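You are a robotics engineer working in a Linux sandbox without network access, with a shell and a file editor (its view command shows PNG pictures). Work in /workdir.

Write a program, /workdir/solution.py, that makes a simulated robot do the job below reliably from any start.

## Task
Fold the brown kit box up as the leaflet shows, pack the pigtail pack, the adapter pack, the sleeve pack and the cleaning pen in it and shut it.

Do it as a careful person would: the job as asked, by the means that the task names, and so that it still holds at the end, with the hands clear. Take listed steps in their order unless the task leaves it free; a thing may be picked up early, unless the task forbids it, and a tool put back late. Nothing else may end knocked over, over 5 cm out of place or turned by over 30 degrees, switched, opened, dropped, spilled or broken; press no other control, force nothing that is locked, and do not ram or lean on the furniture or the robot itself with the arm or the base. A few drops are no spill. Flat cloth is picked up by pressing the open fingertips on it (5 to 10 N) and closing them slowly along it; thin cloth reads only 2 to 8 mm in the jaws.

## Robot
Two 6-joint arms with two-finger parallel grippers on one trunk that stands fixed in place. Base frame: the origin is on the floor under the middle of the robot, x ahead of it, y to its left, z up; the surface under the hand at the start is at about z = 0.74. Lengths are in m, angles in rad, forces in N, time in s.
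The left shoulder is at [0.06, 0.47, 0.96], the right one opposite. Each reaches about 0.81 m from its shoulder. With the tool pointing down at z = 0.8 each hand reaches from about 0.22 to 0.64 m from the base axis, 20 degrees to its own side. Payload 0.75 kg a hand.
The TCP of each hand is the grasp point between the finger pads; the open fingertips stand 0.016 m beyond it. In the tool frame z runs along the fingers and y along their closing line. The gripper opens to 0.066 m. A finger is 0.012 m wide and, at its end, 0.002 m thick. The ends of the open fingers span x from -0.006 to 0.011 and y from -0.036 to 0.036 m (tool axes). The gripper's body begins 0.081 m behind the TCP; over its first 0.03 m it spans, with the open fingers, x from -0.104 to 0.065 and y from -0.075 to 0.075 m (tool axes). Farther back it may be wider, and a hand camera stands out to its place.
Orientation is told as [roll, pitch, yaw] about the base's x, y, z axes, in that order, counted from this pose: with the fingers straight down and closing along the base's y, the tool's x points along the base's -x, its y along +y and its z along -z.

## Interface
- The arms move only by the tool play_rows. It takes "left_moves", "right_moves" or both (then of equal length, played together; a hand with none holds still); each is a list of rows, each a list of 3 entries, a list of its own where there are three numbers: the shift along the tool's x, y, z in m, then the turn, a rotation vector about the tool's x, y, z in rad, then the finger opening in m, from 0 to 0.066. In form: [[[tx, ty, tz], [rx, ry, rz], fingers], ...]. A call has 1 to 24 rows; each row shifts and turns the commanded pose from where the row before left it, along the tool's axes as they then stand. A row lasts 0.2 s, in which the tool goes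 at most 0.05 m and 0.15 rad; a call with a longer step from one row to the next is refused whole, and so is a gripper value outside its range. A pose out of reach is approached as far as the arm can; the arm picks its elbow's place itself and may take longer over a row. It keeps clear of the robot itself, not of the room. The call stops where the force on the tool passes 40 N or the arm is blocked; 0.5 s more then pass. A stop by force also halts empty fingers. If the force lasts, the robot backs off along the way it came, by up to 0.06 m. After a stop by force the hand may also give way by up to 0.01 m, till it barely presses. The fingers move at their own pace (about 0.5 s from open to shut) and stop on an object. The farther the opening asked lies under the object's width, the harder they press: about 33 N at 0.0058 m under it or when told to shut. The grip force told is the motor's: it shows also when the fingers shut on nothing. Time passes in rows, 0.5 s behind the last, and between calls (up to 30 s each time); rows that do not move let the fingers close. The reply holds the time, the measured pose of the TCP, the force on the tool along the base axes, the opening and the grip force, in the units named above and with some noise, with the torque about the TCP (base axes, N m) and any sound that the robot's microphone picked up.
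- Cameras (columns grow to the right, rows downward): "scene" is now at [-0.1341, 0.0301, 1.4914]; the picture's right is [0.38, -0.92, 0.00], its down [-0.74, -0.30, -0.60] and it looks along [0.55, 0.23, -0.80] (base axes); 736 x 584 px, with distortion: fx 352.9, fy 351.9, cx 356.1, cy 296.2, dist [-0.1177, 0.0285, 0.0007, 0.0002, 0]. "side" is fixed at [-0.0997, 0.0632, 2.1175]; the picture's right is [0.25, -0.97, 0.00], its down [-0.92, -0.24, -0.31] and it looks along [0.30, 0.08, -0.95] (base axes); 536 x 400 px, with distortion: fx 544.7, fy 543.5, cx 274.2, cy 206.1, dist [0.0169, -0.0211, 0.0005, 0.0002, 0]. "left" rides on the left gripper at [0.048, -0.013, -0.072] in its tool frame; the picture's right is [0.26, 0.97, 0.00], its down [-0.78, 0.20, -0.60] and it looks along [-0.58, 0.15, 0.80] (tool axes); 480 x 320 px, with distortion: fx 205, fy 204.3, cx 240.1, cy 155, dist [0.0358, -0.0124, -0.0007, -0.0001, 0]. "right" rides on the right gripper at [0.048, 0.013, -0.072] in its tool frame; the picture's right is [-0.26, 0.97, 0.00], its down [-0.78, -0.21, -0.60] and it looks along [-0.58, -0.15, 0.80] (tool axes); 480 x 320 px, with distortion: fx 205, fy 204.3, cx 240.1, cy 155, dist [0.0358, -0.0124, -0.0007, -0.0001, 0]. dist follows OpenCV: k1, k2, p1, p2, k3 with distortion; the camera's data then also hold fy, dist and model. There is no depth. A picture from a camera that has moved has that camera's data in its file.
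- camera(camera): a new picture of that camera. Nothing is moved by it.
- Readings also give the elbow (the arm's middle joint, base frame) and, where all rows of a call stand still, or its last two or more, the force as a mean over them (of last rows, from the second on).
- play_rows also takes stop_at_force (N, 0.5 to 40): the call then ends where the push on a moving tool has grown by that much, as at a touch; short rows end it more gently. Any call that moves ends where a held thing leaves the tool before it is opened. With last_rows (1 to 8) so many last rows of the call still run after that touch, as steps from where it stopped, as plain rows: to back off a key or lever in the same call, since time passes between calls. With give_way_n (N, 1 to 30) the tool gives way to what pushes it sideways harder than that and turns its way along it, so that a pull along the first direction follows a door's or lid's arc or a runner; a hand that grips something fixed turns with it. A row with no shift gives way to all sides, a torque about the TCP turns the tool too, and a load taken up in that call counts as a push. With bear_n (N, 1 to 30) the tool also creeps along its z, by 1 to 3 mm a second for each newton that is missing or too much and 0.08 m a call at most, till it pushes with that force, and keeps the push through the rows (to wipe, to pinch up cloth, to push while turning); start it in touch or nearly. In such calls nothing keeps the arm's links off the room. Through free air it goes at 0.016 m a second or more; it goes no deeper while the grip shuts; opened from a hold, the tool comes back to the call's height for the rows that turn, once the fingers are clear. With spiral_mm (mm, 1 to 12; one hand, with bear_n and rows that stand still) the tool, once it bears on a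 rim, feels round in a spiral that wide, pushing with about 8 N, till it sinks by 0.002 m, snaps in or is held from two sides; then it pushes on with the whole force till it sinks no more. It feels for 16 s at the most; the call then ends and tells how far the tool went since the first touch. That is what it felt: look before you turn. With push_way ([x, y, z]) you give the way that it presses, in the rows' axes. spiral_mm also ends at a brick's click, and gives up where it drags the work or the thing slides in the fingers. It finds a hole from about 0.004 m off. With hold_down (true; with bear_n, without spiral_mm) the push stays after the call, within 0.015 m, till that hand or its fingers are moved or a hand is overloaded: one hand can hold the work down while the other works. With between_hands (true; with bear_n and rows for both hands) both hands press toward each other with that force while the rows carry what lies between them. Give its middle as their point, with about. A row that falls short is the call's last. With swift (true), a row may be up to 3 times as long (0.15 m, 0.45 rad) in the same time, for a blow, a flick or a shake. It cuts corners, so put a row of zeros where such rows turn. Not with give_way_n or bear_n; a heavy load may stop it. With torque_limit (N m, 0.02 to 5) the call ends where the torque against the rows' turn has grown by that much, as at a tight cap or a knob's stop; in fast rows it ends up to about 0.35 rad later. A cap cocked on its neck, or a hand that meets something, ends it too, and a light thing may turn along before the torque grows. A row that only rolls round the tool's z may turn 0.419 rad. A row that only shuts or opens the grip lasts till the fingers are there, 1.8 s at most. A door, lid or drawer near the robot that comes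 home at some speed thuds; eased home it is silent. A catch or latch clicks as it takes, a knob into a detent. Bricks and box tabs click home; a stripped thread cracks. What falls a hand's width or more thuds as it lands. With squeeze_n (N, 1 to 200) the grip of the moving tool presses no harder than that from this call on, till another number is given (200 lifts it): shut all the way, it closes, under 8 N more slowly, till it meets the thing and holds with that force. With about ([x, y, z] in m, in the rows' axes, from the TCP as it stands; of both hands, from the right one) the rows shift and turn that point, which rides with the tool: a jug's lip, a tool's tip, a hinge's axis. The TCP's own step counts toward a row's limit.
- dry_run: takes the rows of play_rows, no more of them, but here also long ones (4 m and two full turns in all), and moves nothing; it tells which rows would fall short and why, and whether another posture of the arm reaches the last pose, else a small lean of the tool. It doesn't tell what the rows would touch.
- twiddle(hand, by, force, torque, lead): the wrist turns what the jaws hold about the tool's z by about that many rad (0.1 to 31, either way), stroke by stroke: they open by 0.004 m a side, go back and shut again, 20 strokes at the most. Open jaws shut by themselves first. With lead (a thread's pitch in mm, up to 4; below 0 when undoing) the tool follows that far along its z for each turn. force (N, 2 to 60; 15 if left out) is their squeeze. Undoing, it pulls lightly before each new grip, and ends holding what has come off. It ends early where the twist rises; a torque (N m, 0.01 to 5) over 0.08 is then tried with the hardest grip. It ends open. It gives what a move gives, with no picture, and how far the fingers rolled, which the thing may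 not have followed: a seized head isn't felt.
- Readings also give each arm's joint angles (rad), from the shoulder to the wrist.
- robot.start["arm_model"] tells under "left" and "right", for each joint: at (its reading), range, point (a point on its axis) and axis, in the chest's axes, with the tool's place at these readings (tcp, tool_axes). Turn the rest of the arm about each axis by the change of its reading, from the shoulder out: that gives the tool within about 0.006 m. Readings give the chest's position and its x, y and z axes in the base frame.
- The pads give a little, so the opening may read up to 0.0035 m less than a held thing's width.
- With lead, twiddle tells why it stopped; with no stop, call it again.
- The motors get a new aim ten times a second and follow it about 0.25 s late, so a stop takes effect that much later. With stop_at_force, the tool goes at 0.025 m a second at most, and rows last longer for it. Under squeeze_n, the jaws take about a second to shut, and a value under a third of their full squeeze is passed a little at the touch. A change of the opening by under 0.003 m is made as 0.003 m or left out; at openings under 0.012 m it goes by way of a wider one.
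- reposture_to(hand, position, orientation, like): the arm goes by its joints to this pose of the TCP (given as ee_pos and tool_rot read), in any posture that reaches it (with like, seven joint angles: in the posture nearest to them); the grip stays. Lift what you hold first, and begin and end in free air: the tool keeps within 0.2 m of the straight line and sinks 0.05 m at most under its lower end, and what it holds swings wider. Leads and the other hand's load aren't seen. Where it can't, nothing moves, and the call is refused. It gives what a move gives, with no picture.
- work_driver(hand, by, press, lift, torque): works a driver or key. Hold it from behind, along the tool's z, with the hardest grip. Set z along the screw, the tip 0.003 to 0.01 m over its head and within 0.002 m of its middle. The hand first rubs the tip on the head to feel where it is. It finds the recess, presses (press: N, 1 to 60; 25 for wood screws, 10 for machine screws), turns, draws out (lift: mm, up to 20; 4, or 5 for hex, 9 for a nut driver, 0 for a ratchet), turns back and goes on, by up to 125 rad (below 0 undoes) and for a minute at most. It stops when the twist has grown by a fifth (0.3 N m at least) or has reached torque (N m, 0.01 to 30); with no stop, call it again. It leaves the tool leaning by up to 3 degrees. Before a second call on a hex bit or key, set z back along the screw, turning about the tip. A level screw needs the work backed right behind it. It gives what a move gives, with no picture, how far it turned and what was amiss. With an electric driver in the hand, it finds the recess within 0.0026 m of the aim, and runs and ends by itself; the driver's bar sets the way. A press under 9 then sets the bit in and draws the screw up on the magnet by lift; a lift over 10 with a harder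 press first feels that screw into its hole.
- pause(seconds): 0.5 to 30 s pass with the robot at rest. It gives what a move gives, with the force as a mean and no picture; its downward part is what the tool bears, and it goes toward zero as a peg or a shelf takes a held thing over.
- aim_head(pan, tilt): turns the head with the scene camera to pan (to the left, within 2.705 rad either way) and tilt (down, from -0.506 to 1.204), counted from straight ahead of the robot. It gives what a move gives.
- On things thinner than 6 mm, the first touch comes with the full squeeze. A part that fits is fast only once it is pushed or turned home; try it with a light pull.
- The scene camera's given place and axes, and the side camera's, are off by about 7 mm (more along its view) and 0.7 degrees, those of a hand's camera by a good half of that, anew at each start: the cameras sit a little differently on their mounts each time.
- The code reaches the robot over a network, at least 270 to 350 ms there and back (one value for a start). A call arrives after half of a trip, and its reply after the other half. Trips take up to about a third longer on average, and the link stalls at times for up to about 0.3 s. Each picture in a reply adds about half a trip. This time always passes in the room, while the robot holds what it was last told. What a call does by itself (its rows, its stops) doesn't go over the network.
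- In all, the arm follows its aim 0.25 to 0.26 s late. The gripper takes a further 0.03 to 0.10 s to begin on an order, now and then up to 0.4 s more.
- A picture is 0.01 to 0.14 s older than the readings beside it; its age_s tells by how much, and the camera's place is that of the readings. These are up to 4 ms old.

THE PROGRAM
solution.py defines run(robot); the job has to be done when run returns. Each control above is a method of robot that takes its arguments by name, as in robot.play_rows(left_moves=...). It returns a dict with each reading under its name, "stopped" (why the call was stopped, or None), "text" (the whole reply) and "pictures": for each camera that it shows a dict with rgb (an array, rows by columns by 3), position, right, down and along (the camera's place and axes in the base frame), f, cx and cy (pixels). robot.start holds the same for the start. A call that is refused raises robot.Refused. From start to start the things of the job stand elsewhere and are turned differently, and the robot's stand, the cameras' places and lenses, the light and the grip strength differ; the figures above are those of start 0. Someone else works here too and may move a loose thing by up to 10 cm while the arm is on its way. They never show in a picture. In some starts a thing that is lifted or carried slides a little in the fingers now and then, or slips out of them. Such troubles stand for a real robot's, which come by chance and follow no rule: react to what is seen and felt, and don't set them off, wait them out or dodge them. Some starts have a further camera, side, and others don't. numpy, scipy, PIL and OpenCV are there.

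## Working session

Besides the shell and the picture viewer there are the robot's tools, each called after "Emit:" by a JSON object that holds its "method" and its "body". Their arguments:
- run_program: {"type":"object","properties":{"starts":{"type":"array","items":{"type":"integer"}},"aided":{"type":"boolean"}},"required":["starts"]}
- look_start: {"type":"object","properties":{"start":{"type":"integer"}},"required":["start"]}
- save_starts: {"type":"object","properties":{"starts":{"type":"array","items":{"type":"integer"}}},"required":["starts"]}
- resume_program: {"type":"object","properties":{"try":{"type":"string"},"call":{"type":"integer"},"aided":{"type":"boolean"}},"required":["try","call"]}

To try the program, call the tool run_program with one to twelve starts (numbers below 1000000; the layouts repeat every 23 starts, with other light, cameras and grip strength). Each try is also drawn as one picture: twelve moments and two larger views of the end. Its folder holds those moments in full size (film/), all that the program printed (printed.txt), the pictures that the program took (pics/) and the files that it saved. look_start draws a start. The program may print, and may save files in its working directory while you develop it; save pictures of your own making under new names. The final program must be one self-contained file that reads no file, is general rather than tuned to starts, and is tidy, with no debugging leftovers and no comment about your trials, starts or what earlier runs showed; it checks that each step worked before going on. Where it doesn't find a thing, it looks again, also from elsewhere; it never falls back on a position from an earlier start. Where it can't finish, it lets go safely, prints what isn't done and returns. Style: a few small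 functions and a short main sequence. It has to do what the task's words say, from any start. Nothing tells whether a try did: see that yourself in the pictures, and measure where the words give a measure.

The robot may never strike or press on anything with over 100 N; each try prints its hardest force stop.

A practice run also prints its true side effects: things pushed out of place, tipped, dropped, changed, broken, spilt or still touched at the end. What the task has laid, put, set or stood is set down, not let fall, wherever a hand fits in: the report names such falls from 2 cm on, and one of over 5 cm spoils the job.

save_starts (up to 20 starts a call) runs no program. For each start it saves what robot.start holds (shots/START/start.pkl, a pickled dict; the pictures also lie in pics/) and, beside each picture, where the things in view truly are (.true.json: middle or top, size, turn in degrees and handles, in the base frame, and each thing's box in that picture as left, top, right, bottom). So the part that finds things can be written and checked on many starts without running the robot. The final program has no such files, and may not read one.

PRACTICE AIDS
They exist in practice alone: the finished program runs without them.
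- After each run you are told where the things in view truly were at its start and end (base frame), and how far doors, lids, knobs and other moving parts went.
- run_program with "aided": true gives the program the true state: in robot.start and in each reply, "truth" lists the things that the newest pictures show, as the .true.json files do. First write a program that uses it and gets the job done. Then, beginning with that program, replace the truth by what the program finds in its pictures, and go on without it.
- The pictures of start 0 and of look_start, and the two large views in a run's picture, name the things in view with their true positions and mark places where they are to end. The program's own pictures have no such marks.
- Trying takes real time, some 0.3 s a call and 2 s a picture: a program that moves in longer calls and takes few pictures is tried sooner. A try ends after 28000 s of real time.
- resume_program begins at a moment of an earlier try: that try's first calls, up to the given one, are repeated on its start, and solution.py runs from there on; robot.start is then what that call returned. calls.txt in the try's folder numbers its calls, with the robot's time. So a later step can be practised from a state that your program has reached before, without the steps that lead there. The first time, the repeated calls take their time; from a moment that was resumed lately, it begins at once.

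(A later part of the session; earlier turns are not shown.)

```bash
cd /workdir && cat src/00*.py src/05_debug.py src/10_geom.py src/20_arm.py
```

```text
import pickle, os, time
import numpy as np
np.set_printoptions(suppress=True, linewidth=220, precision=4)
def debug(*a): print(*a, flush=True)
def plain(o):
    if isinstance(o, (list, tuple)): return [plain(i) for i in o]
    if isinstance(o, dict): return {k: plain(v) for k, v in o.items()}
    if type(o).__name__ == 'View': return dict(view=1, rgb=o.rgb, pose=o.pose, arm=o.arm.name if o.arm else None, q=o.q, f=o.focus[0], fy=o.focus[1], cx=o.centre[0], cy=o.centre[1], dist=o.dist)
    if type(o).__name__ == 'Arm': return dict(o.__dict__)
    return o
def keep(name, o): pickle.dump(plain(o), open(name + '.pkl', 'wb'))
SHORT = {'left side':'Ls','right side':'Rs','left front ear':'LFe','right front ear':'RFe','left back ear':'LBe','right back ear':'RBe','front wall':'FW','wall top':'WT','inner wall':'IW','back wall':'BW','lid':'Lid','left lid wing':'Lw','right lid wing':'Rw','lid flap':'Fl'}
def truth_line(truth):
    out = []
    for t in truth or []:
        n = t['name'].replace('brown kit box', '').strip()
        if n == '': out.insert(0, 'box %s yaw %s tilt %s |' % (t['centre'], t['yaw'], t['tilt']))
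        elif n in SHORT and abs(t['now']) > 0.6: out.append('%s=%.0f' % (SHORT[n], t['now']))
    return ' '.join(out)
def tell(rig, tag='', arm=None, cam='scene'):
    s = ''
    if cam:
        r = rig.robot.camera(camera=cam); s = truth_line(r.get('truth'))
    if arm:
        inv = np.linalg.inv(rig.box)
        s += '  tip %s goal %s F %s w %.1f' % ((place(inv @ arm.pose, (0, 0, TIP)) * 1000).round(1), (place(inv @ arm.goal, (0, 0, TIP)) * 1000).round(1), (inv[:3, :3] @ arm.force).round(0), arm.width * 1000)
    snd = [l for l in rig.reply['text'].split('\n') if 'sound' in l or 'heard' in l or 'reach' in l]
    debug('%5.0f' % rig.reply['time_s'], tag, s, (rig.reply['stopped'] or '')[:90], *snd)
def save_rig(rig, name='rig'):
    pickle.dump(dict(arms=[dict(a.__dict__) for a in rig.arms], rest={k: v for k, v in rig.__dict__.items() if k not in ('robot', 'arms', 'left', 'right')}), open(name + '.pkl', 'wb'))
    debug('saved', name, 'at time', rig.reply['time_s'])
def load_rig(robot, blob):
    import base64, zlib
    d = pickle.loads(zlib.decompress(base64.b64decode(blob)))
    rig = Rig.__new__(Rig); rig.robot = robot; rig.folds = {}; rig.__dict__.update(d['rest'])
    rig.arms = [Arm.__new__(Arm) for _ in range(2)]
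    for a, s in zip(rig.arms, d['arms']): a.__dict__.update(s)
    rig.left, rig.right = rig.arms
    for a in rig.arms:
        for k,n in (('bend',6),('push',3),('pushing',3)): a.__dict__.setdefault(k,np.zeros(n))
    return rig
def log(rig, rows, options):
    with open('moves.pkl', 'ab') as f:
        pickle.dump(dict(box=rig.box, t=rig.reply['time_s'], stopped=rig.reply['stopped'], text=rig.reply['text'], options=options, n={k: len(v) for k, v in rows.items()}, arms={a.name: dict(q=a.q, aim=a.aim, slack=a.slack, push=a.push, command=a.command, force=a.force, pose=a.pose) for a in rig.arms}), f)
def extra(rig):
    debug('   ', [l for l in rig.reply['text'].split('\n') if not any(l.startswith(p) for p in ('time_s', 'left_', 'right_', 'chest', 'head', 'left joints', 'right joints'))])
import cv2
import numpy as np
from scipy.ndimage import map_coordinates
from scipy.optimize import least_squares
from scipy.spatial.transform import Rotation

TABLE = 0.74
CARD = 0.003
OPEN = 0.066
TIP = 0.017  # from the TCP to the fingertips
X, Y, Z = np.eye(3)


class Failed(Exception):
    """A step that did not work."""


# ---------------------------------------------------------------- geometry

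def turn(vector):
    return cv2.Rodrigues(np.asarray(vector, float))[0]


def turn_of(rotation):
    return Rotation.from_matrix(rotation).as_rotvec()


def frame(rotation=np.eye(3), position=(0, 0, 0)):
    pose = np.eye(4)
    pose[:3, :3], pose[:3, 3] = rotation, position
    return pose


def nudge(six):
    """The pose of a rotation vector and a shift."""
    return frame(turn(six[:3]), six[3:])


def between(a, b):
    """Rotation vector and shift from pose a to pose b, in the axes of a."""
    step = np.linalg.solve(a, b)
    return np.r_[turn_of(step[:3, :3]), step[:3, 3]]


def hinge(axis, point, angle):
    rotation = turn(np.asarray(axis) * angle)
    return frame(rotation, point - rotation @ point)


def on_table(x, y, yaw):
    return frame(turn(Z * yaw), (x, y, TABLE))


def place(pose, points):
    return np.asarray(points) @ pose[:3, :3].T + pose[:3, 3]


def unit(v):
    return v / (np.linalg.norm(v, axis=-1, keepdims=True) + 1e-12)


def heading(degrees):
    return np.array([np.cos(np.radians(degrees)), np.sin(np.radians(degrees)), 0])


def tool(spin=0, lean=0, toward=0):
    """Fingers down, spun about the vertical, then leant so that they point toward a bearing (degrees)."""
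    leaning = turn(np.cross(heading(toward), Z) * np.radians(lean))
    return leaning @ turn(Z * np.radians(spin)) @ np.diag([-1.0, 1, -1])


def tip_at(point, rotation, side=0.0):
    """The tool pose that puts the fingertips (or a point aside of them along tool y) at a point."""
    return frame(rotation, np.asarray(point) - rotation @ (0, side, TIP))


# ---------------------------------------------------------------- arms

JOINTS = [0, 1, 3, 4, 5, 6]
SLACK = np.array([2.9, 11.3, 7.3, 2.5, 3.5, 2]) * 1e-3  # how far each joint trails its command
STIFFNESS = np.array([43, 265, 227, 78, 37, 10.4])  # N m per rad


class Arm:
    """One arm's kinematics, with the errors of its readings and what it was last told."""

    def __init__(self, name, reading):
        model = reading["arm_model"][name]
        chest = np.array(reading["chest position"])
        self.name = name
        self.axes = unit(np.array(model["axis"])[JOINTS])
        self.points = np.array(model["point"])[JOINTS] + chest
        self.rest = np.array(model["at"])[JOINTS]
        self.limits = np.array(model["range"])[JOINTS]
        self.home = frame(turn(turn_of(np.transpose(model["tool_axes"]))), model["tcp"] + chest)
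        self.offset = np.zeros(6)
        self.grip = OPEN
        self.read(reading)
        self.mount = np.linalg.solve(self.read_pose, camera_pose(reading["pictures"][name]))
        self.restart()

    def chain(self, q):
        """The tool's pose, the joints' axes and a point on each."""
        pose, axes, points = np.eye(4), [], []
        for axis, point, angle in zip(self.axes, self.points, q - self.rest):
            axes.append(pose[:3, :3] @ axis)
            points.append(place(pose, point))
            pose = pose @ hinge(axis, point, angle)
        return pose @ self.home, np.array(axes), np.array(points)

    def solve(self, pose, q):
        """The joint angles near q for a tool pose, or None."""
        for _ in range(40):
            now, axes, points = self.chain(q)
            miss = np.r_[turn_of(pose[:3, :3] @ now[:3, :3].T), pose[:3, 3] - now[:3, 3]]
            if np.abs(miss).max() < 2e-5:
                return q
            jac = np.c_[axes, np.cross(axes, now[:3, 3] - points)].T
            step = np.linalg.solve(jac.T @ jac + 1e-6 * np.eye(6), jac.T @ miss)
            q = q + step * min(1, 0.4 / np.abs(step).max())
        return None

    def read(self, reading):
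        rotation = Rotation.from_euler("xyz", reading[self.name + "_tool_rot"]).as_matrix()
        self.read_pose = frame(rotation @ tool(), reading[self.name + "_ee_pos"])
        self.q = np.array(reading[self.name + "_joint angles"])[JOINTS]
        finer = self.solve(self.read_pose, self.q)
        if finer is not None and np.abs(finer - self.q).max() < 0.02:
            self.q = finer
        self.force = np.array(reading[self.name + "_force"])
        self.width = reading[self.name + "_grip_width"]

    def restart(self):
        """The commanded pose is the measured one: at the start and after a stop."""
        self.command, self.aim = self.chain(self.q)[0], self.q
        self.slack, self.bend = np.zeros(6), np.zeros(6)
        self.push = np.zeros(3)

    @property
    def pose(self):
        """Where the tool truly is."""
        return self.chain(self.q + self.offset)[0]

    @property
    def goal(self):
        """Where the tool is meant to be."""
        return self.chain(self.aim + self.offset)[0]

    def within_limits(self, q):
        return q is not None and np.all(np.abs(q - self.offset - self.limits.mean(1)) < np.ptp(self.limits, axis=1) / 2 - 0.04)

    def posture(self, pose):
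        """The true joint angles for a tool pose with the wrist unflipped, or None."""
        for spin in (0, 2, -2):
            q = self.solve(pose, np.r_[self.rest[:3], 0, 1.2, spin])
            if q is not None:
                q[5] = (q[5] + np.pi) % (2 * np.pi) - np.pi
                if self.within_limits(q) and q[4] > 0:
                    return q
        return None

    def plan(self, marks, step):
        """Joint readings and pushes, row by row, on straight lines through marks: true tool poses, or (pose, push)."""
        start, pushed, q, path = self.goal, self.push, self.aim + self.offset, []
        for mark in marks:
            end, push = mark if isinstance(mark, tuple) else (mark, np.zeros(3))
            turning, shift = turn_of(start[:3, :3].T @ end[:3, :3]), end[:3, 3] - start[:3, 3]
            if np.linalg.norm(turning) > 1.5 and self.posture(end) is not None:
                path += self.swing(q, self.posture(end))
                start, q = end, path[-1][0] + self.offset
                continue
            count = 1 + int(max(np.linalg.norm(shift) / step, np.linalg.norm(turning) / min(0.12, 16 * step),
                                np.linalg.norm(push - pushed) / 3.1))
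            for part in np.arange(1, count + 1) / count:
                q = self.solve(frame(start[:3, :3] @ turn(turning * part), start[:3, 3] + shift * part), q)
                if not self.within_limits(q):
                    raise Failed(f"the {self.name} hand does not reach {end[:3, 3].round(3)}")
                path.append((q - self.offset, pushed + (push - pushed) * part))
            start, pushed = end, push
        return path or [(self.aim, self.push)]

    def swing(self, q, end):
        """Rows for a wide turn in free air: it goes by the joints, so that the wrist turns the right way round."""
        for count in range(8, 80, 2):
            path = np.linspace(q, end, count + 1)
            steps = np.array([between(self.chain(a)[0], self.chain(b)[0]) for a, b in zip(path, path[1:])])
            if np.linalg.norm(steps.reshape(-1, 2, 3) / [[0.135], [0.04]], axis=2).max() < 1:
                break
        return [(q - self.offset, np.zeros(3)) for q in path[1:]]

    def row(self, q, push):
        """The row that takes the joints to q, led by their slack, by the shoulder's sag and by what a push bends them."""
        pose, axes, points = self.chain(q)
        levers = np.cross(axes, place(pose, Z * TIP) - points)
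        bend = levers @ push / STIFFNESS
        self.slack = np.clip(self.slack + (q + bend - self.aim - self.bend) / 0.003, -1, 1)
        self.bend, self.push = bend, push
        lead = self.slack * SLACK
        reach = np.linalg.norm(place(pose, Z * -0.1)[:2] - points[1, :2])
        lead[1] += (reach - 0.37) * (0.03 * self.slack[1] - 0.047) - 0.003
        command = self.chain(q + bend + lead)[0]
        step = between(self.command, command)
        step *= min(1, 0.049 / (np.linalg.norm(step[3:]) + 1e-9), 0.149 / (np.linalg.norm(step[:3]) + 1e-9))
        self.command, self.aim = self.command @ nudge(step), q
        return [step[3:].tolist(), step[:3].tolist(), float(self.grip)]


class Rig:
    """The robot: its two arms, its cameras and what is known of the box."""

    def __init__(self, robot):
        self.robot = robot
        self.left, self.right = self.arms = [Arm(name, robot.start) for name in ("left", "right")]
        self.head_error = np.eye(4)
        self.box, self.folds = None, {}
        self.heard = ""

    def note(self, reply):
        self.reply = reply
        self.heard += reply["text"]
        for arm in self.arms:
            arm.read(reply)
        return reply

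    def move(self, paths, step=0.035, wait=0, **options):
        """Take each arm through its poses. Tells whether the way was gone without a stop."""
        plans = {arm: arm.plan(marks, step) for arm, marks in paths.items()}
        count = max(map(len, plans.values())) + wait
        for first in range(0, count, 24):
            rows = {arm.name + "_moves": [arm.row(*plan[min(k, len(plan) - 1)]) for k in range(first, min(first + 24, count))]
                    for arm, plan in plans.items()}
            reply = self.note(self.robot.play_rows(**rows, **options))
            log(self, rows, options)
            if reply["stopped"] or "out of reach" in reply["text"]:
                for arm in plans:
                    arm.restart()
                return False
        return True

    def go(self, arm, *poses, grip=None, step=0.035, wait=0):
        """Move one arm through free air."""
        arm.grip = arm.grip if grip is None else grip
        if not self.move({arm: poses}, step, wait):
            raise Failed(f"the {arm.name} hand was stopped on its way: {self.reply['stopped']}")

    def look(self, arm=None):
        """A picture from a hand, or from the head."""
        name = arm.name if arm else "scene"
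        picture = self.robot.camera(camera=name)["pictures"][name]
        if arm:
            return View(picture, arm.pose @ arm.mount, arm)
        return View(picture, camera_pose(picture) @ self.head_error)cat: 'src/00*.py': No such file or directory
```

```bash
cd /workdir && cat src/30_view.py src/40_blank.py
```

```text
# ---------------------------------------------------------------- pictures

def camera_pose(picture):
    axes = np.transpose([picture["right"], picture["down"], picture["along"]])
    return frame(turn(turn_of(axes)), picture["position"])


def sample(image, pixels, outside=0.0):
    return map_coordinates(image, [pixels[..., 1], pixels[..., 0]], order=1, cval=outside)


class View:
    """A picture, its camera's pose, how brown each pixel is and where the black robot hides the view."""

    def __init__(self, picture, pose, arm=None):
        self.rgb, self.pose, self.arm = picture["rgb"], pose, arm
        self.q = arm.q if arm else None
        self.focus = np.array([picture["f"], picture["fy"]])
        self.centre = np.array([picture["cx"], picture["cy"]])
        self.dist = np.array(picture["dist"], float)
        self.colour = cv2.GaussianBlur(self.rgb.astype(np.float32), (0, 0), 0.7)
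        red, _, blue = self.colour.transpose(2, 0, 1)
        self.brown = (red - blue) / (red + blue + 12)
        self.red = np.ascontiguousarray(red)
        light = self.colour.max(2)
        dark = ((light < 0.4 * np.percentile(light, 85)) & (self.brown < 0.2) | (light < 22)).astype(np.uint8)
        dark = cv2.morphologyEx(dark, cv2.MORPH_OPEN, np.ones((5, 5), np.uint8))
        self.hidden = cv2.dilate(dark, np.ones((5, 5), np.uint8)).astype(np.float32)

    def project(self, points, pose=None):
        pose = self.pose if pose is None else pose
        local = (points - pose[:3, 3]) @ pose[:3, :3]
        flat = local[..., :2] / np.maximum(local[..., 2:], 1e-3)
        r2 = np.minimum((flat ** 2).sum(-1, keepdims=True), 3)
        tangential = 2 * flat * (flat @ self.dist[[3, 2]])[..., None] + r2 * self.dist[[3, 2]]
        return (flat * (1 + self.dist[0] * r2 + self.dist[1] * r2 ** 2) + tangential) * self.focus + self.centre


def peak(response, offsets, least):
    """For each row of responses: whether it has a clear peak, and at which offset."""
    k = np.clip(response.argmax(1), 1, len(offsets) - 2)
    before, top, after = (response[np.arange(len(k)), k + i] for i in (-1, 0, 1))
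    finer = np.clip((before - after) / np.minimum(2 * (before - 2 * top + after), -1e-6), -1, 1)
    clear = (top > least) & (np.minimum(before, after) > 0) & (top >= np.maximum(before, after))
    return clear, offsets[k] + finer * (offsets[1] - offsets[0])


# ---------------------------------------------------------------- the flat blank

# Half of the blank's outline in mm: x across the box, y from the front wall to the lid, from the floor's middle.
OUTLINE = np.array([(0, -201.5), (34, -201.5), (34, -204.3), (68, -204.3), (68, -201.5), (87, -201.5), (89, -147),
                    (133, -147), (143, -127), (143, -88), (144.7, -88), (144.7, 88), (143, 88), (143, 127),
                    (133, 147), (93, 147), (88.5, 150), (98, 154), (108, 162), (118, 175), (130.5, 200),
                    (130.5, 295), (88, 308), (84, 316), (72, 362.5), (0, 362.5)]) / 1000
OUTLINE = np.vstack([OUTLINE, OUTLINE[-2:0:-1] * (-1, 1)])
FINGER_CORNERS = np.array([(0.006, -0.0335, TIP), (0.006, 0.0335, TIP)])


def along_outline(corners, gap=0.004):
    """Points on a polygon's sides, and the sides' outward normals."""
    points, normals = [], []
    for a, b in zip(corners, np.roll(corners, -1, 0)):
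        way = unit(b - a)
        for s in np.arange(0.003, np.linalg.norm(b - a) - 0.0025, gap):
            points.append((*(a + s * way), 0))
            normals.append((way[1], -way[0], 0))
    return np.array(points), np.array(normals)


RIM, RIM_OUT = along_outline(OUTLINE)
CUTS = np.array([(s * 0.093, t * y, CARD, 1, 0, 0) for s in (1, -1) for t in (1, -1) for y in np.arange(0.094, 0.142, 0.004)]
                + [(s * x, -0.0846, CARD, 0, 1, 0) for s in (1, -1) for x in np.arange(0.036, 0.066, 0.0025)])


def cross_lines(view, pose, points, normals):
    """Where edge points show, the unit normals of the edges there, and the pixels in a mm across them."""
    pixels = view.project(points, pose)
    way = unit(view.project(points + np.cross(Z, normals) / 1000, pose) - pixels)
    across = way[:, ::-1] * (1, -1)
    scale = ((view.project(points + normals / 1000, pose) - pixels) * across).sum(1)
    return pixels, across * np.sign(scale)[:, None], np.abs(scale)


def match_rim(view, pose, reach):
    """Points of the blank's rim, where they truly show, and their normals; pose is the camera's over the blank."""
    points = RIM + Z * 0.0025
    pixels, across, _ = cross_lines(view, pose, points, RIM_OUT)
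    offsets = np.arange(-reach, reach + 0.1, 0.5)
    line, side = pixels[:, None] + offsets[:, None] * across[:, None], 1.5 * across[:, None]
    step = sample(view.brown, line - side) - sample(view.brown, line + side)
    step[sample(view.hidden, line - side, 1) + sample(view.hidden, line + side, 1) > 0] = 0
    clear, offset = peak(step, offsets, 0.06)
    return np.c_[points, pixels + offset[:, None] * across, across][clear]


def match_cuts(view, pose, reach):
    """The same for the slits and slots, which show as dark lines."""
    pixels, across, scale = cross_lines(view, pose, CUTS[:, :3], CUTS[:, 3:])
    offsets = np.arange(-reach, reach + 0.1, 0.5)
    line = pixels[:, None] + offsets[:, None] * across[:, None]
    near, far = ((width[:, None] * across)[:, None] for width in (1.2 * scale, 2 * scale + 2))
    middle = sum(sample(view.red, line + k * near) for k in (-1, 0, 1)) / 3
    dip = 1 - middle / (np.minimum(sample(view.red, line - far), sample(view.red, line + far)) + 1)
    dip[sample(view.hidden, line - far, 1) + sample(view.hidden, line + far, 1) > 0] = 0
    clear, offset = peak(dip, offsets, 0.1)
    return np.c_[CUTS[:, :3], pixels + offset[:, None] * across, across][clear]


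def misses(view, pose, matches):
    return ((view.project(matches[:, :3], pose) - matches[:, 3:5]) * matches[:, 5:]).sum(1)


def rim_score(view, pose):
    inner, outer = (view.project(RIM[::3] + k * RIM_OUT[::3], pose) for k in (-0.007, 0.007))
    seen = sample(view.hidden, inner, 1) + sample(view.hidden, outer, 1) == 0
    return (np.clip(sample(view.brown, inner) - sample(view.brown, outer), -0.15, 0.15) * seen).sum()


def fit_camera(view, pose, reaches):
    """The camera's pose over the flat blank, how well each part of it is known, and the number of points that fit."""
    first = pose
    for reach in reaches:
        matches = np.vstack([match_rim(view, pose, reach), match_cuts(view, pose, reach)])
        done = between(first, pose)
        fit = least_squares(lambda x: np.r_[misses(view, pose @ nudge(x), matches), 20 * (x + done)], np.zeros(6),
                            loss="soft_l1" if reach > 5 else "cauchy", f_scale=max(reach / 6, 0.5))
        pose = pose @ nudge(fit.x)
    return pose, fit.jac.T @ fit.jac, int((np.abs(fit.fun[:-6]) < 1).sum())


def table_grid(cell):
    """Points on the table, x down the rows and y along the columns."""
    x, y = np.meshgrid(np.arange(-0.1, 0.8, cell), np.arange(-0.6, 0.8, cell), indexing="ij")
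    return np.stack([x, y, np.full_like(x, TABLE)], -1)


def find_blank(view):
    """Search the table for the blank's outline."""
    cell, size = 0.004, 100
    grid = table_grid(cell)
    pixels = view.project(grid)
    seen = sample(view.hidden, pixels, 1) == 0
    brown = sample(view.brown, pixels)
    brown = np.where(seen, np.clip((brown - np.median(brown[seen])) / 0.12, 0, 1) - 0.5, 0).astype(np.float32)
    best = (-np.inf, None)
    for yaw in np.radians(np.arange(-70, 71, 2)):
        shape = np.zeros((2 * size + 1,) * 2, np.float32)
        corners = OUTLINE @ turn(Z * yaw)[:2, :2].T / cell + size
        cv2.fillPoly(shape, [corners[:, ::-1].round().astype(np.int32)], 1)
        score = cv2.filter2D(brown, -1, 2 * shape - cv2.dilate(shape, np.ones((9, 9))), borderType=cv2.BORDER_CONSTANT)
        at = np.unravel_index(score.argmax(), score.shape)
        best = max(best, (score[at], on_table(*grid[at][:2], yaw)), key=lambda found: found[0])
    return best[1] if best[0] > 800 else None


def finger_corners(views):
    """The pixels of the open fingertips' corners: the fingers are what is dark in all of a hand's pictures."""
    light = np.max([view.rgb.mean(2) for view in views], 0).astype(np.float32)
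    light = cv2.resize(light, None, fx=4, fy=4, interpolation=cv2.INTER_CUBIC)
    found = []
    for corner in FINGER_CORNERS:
        origin = (4 * views[0].project(corner, views[0].arm.mount)).astype(int) - 130
        window = light[origin[1]:origin[1] + 260, origin[0]:origin[0] + 260]
        low, high = np.percentile(window, [2, 60])
        dark = cv2.morphologyEx((window < 0.6 * low + 0.4 * high).astype(np.uint8), cv2.MORPH_OPEN, np.ones((3, 3)))
        pixels = (np.argwhere(dark)[:, ::-1] + origin + 0.5) / 4 - 0.5
        found.append(pixels[np.argmax(pixels @ (-0.6 * np.sign(corner[1]), -0.8))])
    return np.array(found)


def calibrate(rig, head, views):
    """Fit the joints' offsets, the cameras' mounts and the blank's place to pictures of the blank."""
    tips = {arm: finger_corners([v for v in views if v.arm is arm]) for arm in rig.arms}
    first = {arm: next(v for v in views if v.arm is arm) for arm in rig.arms}
    spread = np.r_[[1] * 3, [0.012] * 3, 0.005, 0.005, 0.01, np.tile(np.r_[[0.05] * 6, [0.006] * 3, 0.002, 0.002, 0.005], 2)]

    def unpack(x):
        parts = {arm: (p[:6], arm.mount @ nudge(p[6:])) for arm, p in zip(rig.arms, x[9:].reshape(2, 12))}
        return rig.box @ frame(turn(Z * x[2]), (x[0], x[1], 0)), nudge(x[3:9]), parts

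    def cameras(x):
        box, head_error, parts = unpack(x)
        poses = [head.pose @ head_error] + [v.arm.chain(v.q + parts[v.arm][0])[0] @ parts[v.arm][1] for v in views]
        return [np.linalg.solve(box, pose) for pose in poses]

    def residuals(x):
        parts = unpack(x)[2]
        return np.concatenate([weight @ between(pose, camera) for (pose, weight), camera in zip(fits, cameras(x))]
                              + [2 * (first[a].project(FINGER_CORNERS, parts[a][1]) - tips[a]).ravel() for a in rig.arms]
                              + [x / spread])

    x = np.zeros(len(spread))
    turns = [nudge(np.radians([a, b, c, 0, 0, 0])) for a in np.arange(-9, 9.1, 1.5) for b in np.arange(-9, 9.1, 1.5) for c in range(-8, 9, 4)]
    for attempt in range(3):
        fits, counts = [], []
        for view, pose in zip([head] + views, cameras(x)):
            if attempt == 0 and view.arm:
                pose = max((pose @ t for t in turns), key=lambda p: rim_score(view, p))
            pose, information, count = fit_camera(view, pose, (12, 8, 5, 3, 2) if attempt < 2 else (5, 3, 2))
            play = np.repeat([0.005, 0.0015] if view.arm else [0.0005, 0.0005], 3)
            fits.append((pose, np.linalg.inv(np.linalg.cholesky(np.linalg.inv(information) + np.diag(play ** 2)))))
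            counts.append(count)
        fit = least_squares(residuals, x, x_scale=np.minimum(spread, 0.02), loss="cauchy" if attempt else "soft_l1", f_scale=2.5, max_nfev=25)
        x = fit.x
        debug("calibration", counts, "rms", np.sqrt(np.mean(fit.fun ** 2)).round(2), np.abs(fit.fun).max().round(1))
    rig.box, rig.head_error, parts = unpack(x)
    for arm, (offset, mount) in parts.items():
        arm.offset, arm.mount = offset, mount
    debug(x[3:9].round(4), x[9:].reshape(2, 12).round(4))
    return min(np.median([n for n, v in zip(counts[1:], views) if v.arm is arm]) for arm in rig.arms) > 80
```

```bash
cd /workdir && cat src/45_box.py src/50_survey.py src/60_fold.py
```

```text
# ---------------------------------------------------------------- the box as it is folded

def both(half):
    return half + [(-x, y) for x, y in half[::-1]]


def flat_panels():
    """Each panel's parent, a point of its hinge, the bearing in which it lies from there and its corners, in mm."""
    panels = {
        "floor": (None, (0, 0), 0, both([(91.5, -91.5), (91.5, 91.5)])),
        "front wall": ("floor", (0, -91.5), -90, both([(91.5, -144.5), (91.5, -91.5)])),
        "wall top": ("front wall", (0, -144.5), -90, both([(87, -151.4), (88, -144.5)])),
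        "inner wall": ("wall top", (0, -151.4), -90, both([(87, -201.5), (87, -151.4)])),
        "back wall": ("floor", (0, 91.6), 90, both([(91.5, 91.5), (91.5, 144.5)])),
        "lid": ("back wall", (0, 144.5), 90, both([(87.3, 144.5), (87.3, 318.3)])),
        "flap": ("lid", (0, 318.3), 90, both([(84, 318.3), (72, 362.5)]))}
    ear = np.array([(94.5, 88), (143, 88), (143, 127), (133, 147), (94.5, 147)])
    wing = np.array([(87.3, 150), (98, 154), (108, 162), (118, 175), (130.5, 200), (130.5, 295), (87.3, 308)])
    for name, s in (("near", -1), ("far", 1)):
        corners = np.array([(91.5, -88), (144.7, -88), (144.7, 88), (91.5, 88)])
        panels[name + " side"] = ("floor", (91.5 * s, 0), 90 - 90 * s, corners * (s, 1))
        panels[name + " front ear"] = (name + " side", (118 * s, -88.2), -90, ear * (s, -1))
        panels[name + " back ear"] = (name + " side", (118 * s, 88.2), 90, ear * (s, 1))
        panels[name + " wing"] = ("lid", (87.3 * s, 245), 90 - 90 * s, wing * (s, 1))
    return panels


def slab(corners):
    """A panel's corners on both faces, and pairs of points along its rims, each a small step apart."""
    rim = [(a + s * unit(b - a), a + (s + 1) * unit(b - a)) for a, b in zip(np.array(corners), np.roll(corners, -1, 0))
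           for s in np.arange(3, np.linalg.norm(b - a) - 2.5, 4)]
    return [np.vstack([np.insert(np.array(points, float), 2, z, axis=-1) for z in (0, 3)]) / 1000 for points in (corners, rim)]


PANELS = flat_panels()
SLABS = {name: slab(panel[3]) for name, panel in PANELS.items()}


def panel_poses(box, folds):
    """Where each panel is, given the folds' angles in degrees."""
    poses = {None: box}
    for name, (parent, point, bearing, _) in PANELS.items():
        poses[name] = poses[parent] @ hinge(heading(bearing - 90), np.r_[point, 1.5] / 1000, np.radians(folds.get(name, 0)))
    return poses


def draw_box(view, box, folds):
    """The pixels that the box covers."""
    mask, poses = np.zeros(view.brown.shape, np.uint8), panel_poses(box, folds)
    for name, (corners, _) in SLABS.items():
        cv2.fillConvexPoly(mask, cv2.convexHull((16 * view.project(place(poses[name], corners))).astype(np.int32)), 1, shift=4)
    return mask.astype(np.float32)


def match_outline(view, box, folds, reach):
    """For each panel, the points of it on the box's outline, where they truly show, and the outline's normals there."""
    mask, poses, offsets, matches = draw_box(view, box, folds), panel_poses(box, folds), np.arange(-reach, reach + 0.1, 0.5), {}
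    for name, (corners, rim) in SLABS.items():
        pixels, ahead = view.project(place(poses[name], rim)).transpose(1, 0, 2)
        across = unit(ahead - pixels)[:, ::-1] * (1, -1)
        hull = view.project(place(poses[name], corners))
        across *= np.sign(((pixels - hull.mean(0)) * across).sum(1, keepdims=True))
        outermost = ((hull - pixels[:, None]) * across[:, None]).sum(2).max(1) < 0.1
        free = outermost & (sample(mask, pixels + 2.5 * across, 1) + sample(mask, pixels + 5 * across, 1) == 0)
        line, side = pixels[:, None] + offsets[:, None] * across[:, None], 1.5 * across[:, None]
        step = sample(view.brown, line - side) - sample(view.brown, line + side)
        step[sample(view.hidden, line - side, 1) + sample(view.hidden, line + side, 1) > 0] = 0
        clear, offset = peak(step, offsets, 0.06)
        matches[name] = np.c_[rim[:, 0], pixels + offset[:, None] * across, across][free & clear]
    return matches


def fit_box(views, box, folds, loose, reaches=(10, 6, 3, 2)):
    """Fit the box's place and the loose folds to its outline; also tells how many points of the outline fit."""
    def unpack(x):
        return box @ frame(turn(Z * x[2]), (x[0], x[1], 0)), {**folds, **{n: folds.get(n, 0) + a for n, a in zip(loose, x[3:])}}

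    def residuals(x):
        poses = panel_poses(*unpack(x))
        return np.concatenate([misses(view, np.linalg.solve(poses[name], view.pose), found)
                               for view, match in zip(views, matches) for name, found in match.items() if len(found)] + [x / spread])

    spread = np.r_[0.02, 0.02, 0.1, [10] * len(loose)]
    x = np.zeros(len(spread))
    for reach in reaches:
        matches = [match_outline(view, *unpack(x), reach) for view in views]
        fit = least_squares(residuals, x, x_scale=spread, loss="soft_l1" if reach > 5 else "cauchy", f_scale=max(reach / 6, 0.5))
        x = fit.x
    return *unpack(x), int((np.abs(fit.fun[:-len(x)]) < 1).sum())


def locate(rig, *loose):
    """Look where the box is."""
    view = rig.look()
    rig.box, rig.folds, count = fit_box([view], rig.box, rig.folds, loose)
    debug("located", rig.box[:3, 3], np.degrees(turn_of(rig.box[:3, :3])[2]).round(1), {n: round(rig.folds[n]) for n in loose}, count)
    tell(rig, 'truth')


# ---------------------------------------------------------------- survey

def parked(arm):
    side = 1 if arm.name == "left" else -1
    return frame(tool(-30 * side), (0.26, 0.36 * side, 1.08))


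def park(rig):
    for arm in rig.arms:
        arm.grip = OPEN
    rig.move({arm: [parked(arm)] for arm in rig.arms})


def survey_poses(arm, box):
    """Tool poses from which a hand sees much of the blank."""
    x = np.clip(box[0, 3], 0.33, 0.38)
    if arm.name == "left":
        y = np.clip(box[1, 3], 0.1, 0.22)
        spots = [(-0.06, 0.1, 0.93, 0, 10, 180), (-0.07, -0.04, 0.87, 0, 0, 0), (0, 0.04, 0.85, -80, 0, 0),
                 (0.01, -0.02, 0.85, -100, 15, 180), (0, -0.03, 0.88, 20, 25, -90), (0.02, -0.06, 0.86, 75, 20, -60)]
    else:
        y = np.clip(box[1, 3], 0.0, 0.14)
        spots = [(-0.06, -0.12, 0.93, 20, 10, 120), (-0.07, -0.09, 0.87, 0, 15, 70), (0, -0.2, 0.86, 80, 5, 90),
                 (0, -0.14, 0.83, 100, 25, 70), (0.01, -0.1, 0.87, 40, 25, 110), (0.01, -0.08, 0.86, -60, 30, 65)]
    return [frame(tool(*spot[3:]), (x + spot[0], y + spot[1], spot[2])) for spot in spots]


def survey(rig):
    """Find the blank and calibrate both arms on it."""
    park(rig)
    rig.note(rig.robot.aim_head(pan=0.1, tilt=0.95))
    head = rig.look()
    rig.box = find_blank(head)
    if rig.box is None:
        raise Failed("the blank was not found")
    debug("blank", rig.box[:3, 3], np.degrees(turn_of(rig.box[:3, :3])[2]))
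    views = []
    for arm in rig.arms:
        for pose in survey_poses(arm, rig.box):
            rig.go(arm, pose, wait=1)
            views.append(rig.look(arm))
        rig.go(arm, frame(tool(), parked(arm)[:3, 3] * (1, 0.7, 0.95)), parked(arm))
    keep("survey", (head, views, rig.box, rig.arms))
    if not calibrate(rig, head, views):
        raise Failed("the arms could not be calibrated")
    debug("blank", rig.box[:3, 3], np.degrees(turn_of(rig.box[:3, :3])[2]))


# ---------------------------------------------------------------- moves about the box (lengths in mm, angles in degrees)

def cos(degrees):
    return np.cos(np.radians(degrees))


def sin(degrees):
    return np.sin(np.radians(degrees))


def spot(base, point, rotation, side=0.0):
    """The tool pose with the fingertips, or a point aside of them, at a point of a frame."""
    return base @ tip_at(np.divide(point, 1000), rotation, side / 1000)


def pushing(pose, base, force):
    return pose, base[:3, :3] @ force


def raised(pose, height):
    """The pose straight above, with the fingertips at least so high over the table."""
    return frame(pose[:3, :3], pose[:3, 3] + Z * max(0, TABLE + height / 1000 - place(pose, Z * TIP)[2]))


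def hop(rig, arm, pose, grip, height=85):
    """Go up, over and down to a pose."""
    rig.go(arm, raised(arm.goal, height))
    rig.go(arm, raised(pose, height), raised(pose, height - 30), raised(pose, 30), pose, grip=grip)


def work(rig, arm, marks, step, **options):
    if not rig.move({arm: marks}, step / 1000, **options):
        raise Failed(f"the {arm.name} hand was stopped: {rig.reply['stopped']}")


def hold(rig, arm, x, y, force=20):
    """Press the card on the table with shut fingertips, the hand leaning toward its own side."""
    rotation = tool(-10, 38, 80) if arm is rig.right else tool(0, 25, -90)
    hop(rig, arm, spot(rig.box, (x, y, 16), rotation), 0)
    press(rig, arm, spot(rig.box, (x, y, 6), rotation), force)


def press(rig, arm, pose, force):
    work(rig, arm, [(pose, arm.push), (pose, -force * Z)], 4)


def slide(rig, arms, target):
    """Drag the box under fingertips that press on it."""
    poses = {arm: arm.goal for arm in arms}
    tips = {arm: place(np.linalg.solve(rig.box, arm.pose), Z * TIP) for arm in arms}
    way = between(rig.box, target)
    count = 2 + int(max(np.linalg.norm(place(target, tips[a]) - place(rig.box, tips[a])) for a in arms) / 0.008)
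    marks = {}
    for arm in arms:
        shifts = [place(rig.box @ nudge(way * k / count), tips[arm]) - place(rig.box, tips[arm]) for k in range(count + 1)]
        drag = 3.5 * unit(shifts[-1] - shifts[-2])
        marks[arm] = [(frame(poses[arm][:3, :3], poses[arm][:3, 3] + shift), drag - 10 * Z) for shift in shifts]
        press(rig, arm, poses[arm], 10)
    if not rig.move(marks, wait=2):
        raise Failed("the box could not be slid")
    debug('slid', [(place(np.linalg.solve(target, a.pose), Z * TIP) - tips[a]) * 1000 for a in arms])
    rig.box = target


def let_go(rig, arm):
    work(rig, arm, [arm.goal, raised(arm.goal, 15)], 6)


def crease_frame(rig, name, along):
    """The frame on the table under a flat panel's hinge, with x across the panel."""
    _, point, bearing, _ = PANELS[name]
    return rig.box @ frame(turn(Z * np.radians(bearing)), np.r_[point, 0] / 1000) @ frame(position=Y * along / 1000)


def lift_edge(rig, arm, base, width, spin):
    """Clamp a flat panel between a finger at its edge and one behind its hinge, and tilt it till the crease sets.

    Returns the crease's frame as it was felt, or None where the edge slipped off."""
    half = (width + 9) / 2 * np.sign(tool(spin)[0, 1])

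    def outer(x, z, push=(0, 0, 0)):
        return pushing(spot(base, (x, 0, z), tool(spin, 8, 180), half), base, push)

    def inner(lean, push):
        return pushing(spot(base, (-9, 0, 4), tool(spin, lean, 180), -half), base, push)

    hop(rig, arm, outer(width + 9, 8)[0], (width + 9) / 1000)
    work(rig, arm, [outer(width + 9, 0, (0, 0, -3))], 3)
    work(rig, arm, [outer(width - 1, 0, (-1, 0, -3)), outer(width - 1, 0, (-3, 0, -3))], 3, wait=1)
    felt = 1000 * place(np.linalg.solve(base, arm.pose), (0, half / 1000, TIP))
    debug('felt', felt - (width, 0, 0))
    base = base @ frame(position=X * (felt[0] - width) / 1000)
    work(rig, arm, [inner(3, (-3, 0, -6)), inner(1.5, (-3, 0, -16))], 3)
    arm.grip = arm.width - 0.008
    clamped = rig.move({arm: [inner(1.5, (-1, 0, -16))] * 3 + [inner(-14, (0, 0, -16))]}, 0.004, wait=1, squeeze_n=11)
    tell(rig, 'lifted', arm, arm.name)
    clamped = clamped and arm.width > arm.grip + 0.002
    arm.grip = OPEN
    work(rig, arm, [(arm.goal, arm.push), arm.goal, raised(arm.goal, 25)], 8, squeeze_n=200)
    return base if clamped else None


def push_over(rig, arm, base, width, spin, angle):
    """Get a finger under a lifted panel and push it round its hinge."""
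    rotation = tool(spin, 8, 180)

    def mark(x, z, push=(0, 0, 0)):
        return pushing(spot(base, (x, 0, z), rotation, 33 * np.sign(rotation[0, 1])), base, push)

    def under(a):
        if a < 90:
            return mark(width * cos(a) + 1.5 * sin(a) - 1.4, max(1.5 + width * sin(a) - 11, -1), (-3, 0, 0))
        radius, force = width - 10, 180 * np.radians(0.4 * a + 8) / (width - 10)
        return mark(radius * cos(a) + 1.5 * sin(a), 1.5 + radius * sin(a) - 1.5 * cos(a), (-force * sin(a), 0, force * cos(a)))

    work(rig, arm, [mark(width + 7, 25), mark(width + 7, 8), mark(width + 7, 0, (0, 0, -1)), mark(width - 2, 0, (-2, 0, -1))], 7, wait=1)
    work(rig, arm, [under(a) for a in np.linspace(4, angle, angle // 8)], 8, wait=2)
    tell(rig, 'folded', arm, arm.name)
    work(rig, arm, [under(a)[0] for a in np.linspace(angle, 0.5 * angle, 6)] + [mark(width * cos(0.5 * angle) + 12, width - 12)], 12)


def fold_up(rig, arm, name, width, angle, spin, along=0):
    spin -= PANELS[name][2]
    base = lift_edge(rig, arm, crease_frame(rig, name, along), width, spin)
    if base is None:
        raise Failed(f"the {name} could not be lifted")
    push_over(rig, arm, base, width, spin, angle)
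    rig.folds[name] = 0.57 * (angle - 11)


def fold_ear(rig, arm, sx, sy, upright=72):
    """Sweep an ear round with one finger, then pinch it to its side so that it stays in."""
    up, inward = np.array([sx * cos(upright), 0, sin(upright)]), np.array([-sx * sin(upright), 0, cos(upright)])
    foot = np.array([sx * 91.5, sy * 88.2, 1.5]) + 36 * up

    def behind(a, gap):
        way, back = cos(a) * sy * Y + sin(a) * inward, sin(a) * sy * Y - cos(a) * inward
        return spot(rig.box, foot + 35 * way + gap * back, tool(sx * sy * a * 2 / 3), sy * 33)

    hop(rig, arm, behind(0, 22), OPEN)
    work(rig, arm, [behind(a, np.interp(a, (0, 90, 135), (10, 7, 4))) for a in range(0, 136, 15)], 8)
    tell(rig, 'swept', arm, arm.name)
    pinch = spot(rig.box, (sx * 95, sy * 55, 35), tool(sx * sy * 90))
    arm.grip = 0.007
    work(rig, arm, [pinch], 4, wait=4)
    tell(rig, 'pinched', arm, arm.name)
    rig.go(arm, raised(pinch, 45), grip=0.045, step=0.003)
    rig.folds[("near" if sx < 0 else "far") + (" front ear" if sy < 0 else " back ear")] = 90
```

```bash
cd /workdir && cat mk.py dev/h.py dev/e12.py dev/fake.py dev/mv.py dev/tail.sh
```

```text
#!/usr/bin/env python3
"""mk.py experiment.py [rig.pkl]: build solution.py from src/ and an experiment"""
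import sys,glob,base64,zlib,pickle
s=''.join(open(f).read() for f in sorted(glob.glob('/workdir/src/[0-8]*.py')))
if len(sys.argv)>2:
    d=pickle.load(open(sys.argv[2],'rb')); d['rest']['heard']=''; d['rest']['reply']['pictures']={}
    s+='\nBLOB=%r\n'%base64.b64encode(zlib.compress(pickle.dumps(d))).decode()
open('/workdir/dev/core.py','w').write(s)
s+=(open('/workdir/dev/h.py').read() if 'dev/' in sys.argv[1] else '')+open(sys.argv[1]).read()
open('/workdir/solution.py','w').write(s); compile(s,'s','exec')
def B(rig,x,y,z): return place(rig.box,np.array([x,y,z])/1000)
def Rb(rig,*a): return rig.box[:3,:3]@tool(*a)
def where(rig,arm,side=0): return (place(np.linalg.inv(rig.box)@arm.pose,(0,side,TIP))*1000).round(1)
def say(rig,tag,arm,side=0,cam='scene'):
    s=truth_line(rig.robot.camera(camera=cam).get('truth')) if cam else ''
    debug('%4.0f'%rig.reply['time_s'],tag,s,where(rig,arm,side),'F',[(rig.box[:3,:3].T@a.force).round(0).tolist() for a in rig.arms],'w%.1f'%(arm.width*1000),(rig.reply['stopped'] or '')[:80],*[l for l in rig.reply['text'].split('\n') if 'sound' in l or 'heard' in l or 'reach' in l])
def Fb(rig,*f): return rig.box[:3,:3]@np.array(f,float)
def ang(rig,cam='left'): return truth_line(rig.robot.camera(camera=cam).get('truth')).replace('tilt 0','')
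def tips(arm,base): return [(place(np.linalg.inv(base)@arm.pose,(0,s*arm.width/2,TIP))*1000).round(1) for s in (-1,1)]
def run(robot):
    rig=load_rig(robot,BLOB)
    try: trial(rig,*rig.arms)
    except Failed as e: debug('FAILED',e)
def aside(rig,arm): rig.go(arm,raised(arm.goal,85),parked(arm))
def trial(rig,L,R):
    locate(rig)
    fold_up(rig,L,'far side',53.2,132,90,20)
    aside(rig,L)
    slide(rig,[R],rig.box@frame(position=(.04,0,0))); press(rig,R,R.goal,20); locate(rig,'far side')
    fold_up(rig,L,'near side',53.2,132,90,-20)
    aside(rig,L)
    slide(rig,[R],rig.box@frame(position=(-.035,0,0)))
    let_go(rig,R)
    hold(rig,R,0,-178,14)
    locate(rig,'near side','far side')
    save_rig(rig,'sides')
    for sy in (-1,1):
        for sx in (-1,1):
            fold_ear(rig,L,sx,sy)
    aside(rig,L); let_go(rig,R); aside(rig,R); locate(rig,'near side','far side')
    save_rig(rig,'ears')
#!/usr/bin/env python3
"""run solution.py without a robot: only plans, and tells the closest approach to joint limits and to the platform"""
import sys,os,numpy as np
os.makedirs('/tmp/fake',exist_ok=True); os.chdir('/tmp/fake')
G={'__name__':'s'}; exec(compile(open('/workdir/solution.py').read(),'solution.py','exec'),G)
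rows=[0]
def move(self,paths,step=0.035,wait=0,**o):
    n=0
    for arm,marks in paths.items():
        plan=arm.plan(marks,step); n=max(n,len(plan)); worst=9
        for q,p in plan:
            arm.row(q,p); c=arm.solve(arm.command,q)
            worst=min(worst,-1 if c is None else (np.ptp(arm.limits,axis=1)/2-np.abs(c-arm.limits.mean(1))).min())
        if worst<0.005: print('LIMIT',arm.name,round(worst,3),arm.goal[:3,3].round(3),sys._getframe(2).f_code.co_name,sys._getframe(2).f_lineno)
        arm.q=arm.aim; arm.width=arm.width if o.get('squeeze_n',200)<100 else arm.grip
    rows[0]+=n+wait+4; self.reply=dict(self.reply,stopped=None)
    return True
G['Rig'].move=move
class Robot:
    def __getattr__(s,n): return lambda **k:{}
for n in ('tell','locate','save_rig','debug','say','snap','ang')+tuple(sys.argv[1:]): G[n]=lambda *a,**k:None
G['run'](Robot()); print('ok, about %d s'%(rows[0]*.2))
import sys,pickle
from u import *
import core
from core import *
run=sys.argv[1]; a,b=(int(v) for v in sys.argv[2:4])
import glob
box=pickle.load(open(sorted(glob.glob(f'/workdir/runs/{run}/*.pkl'))[0],'rb')) if 0 else None
M=moves(run)
for i,m in list(enumerate(M))[a:b]:
    inv=np.linalg.inv(m.get('box',on_table(.398,.134,np.radians(4.3))))
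    print(i,'%.1f'%m['t'],m['n'],*['%s %s F%s p%s'%(k[0],(place(inv@v['pose'],(0,0,TIP))*1000).round(1),(inv[:3,:3]@v['force']).round(0),(inv[:3,:3]@v['push']).round(0)) for k,v in m['arms'].items()],(m['stopped'] or '')[:60])
#!/bin/bash
d=$(ls -d /workdir/runs/* | tail -1); cut -c1-${1:-230} $d/printed.txt
```

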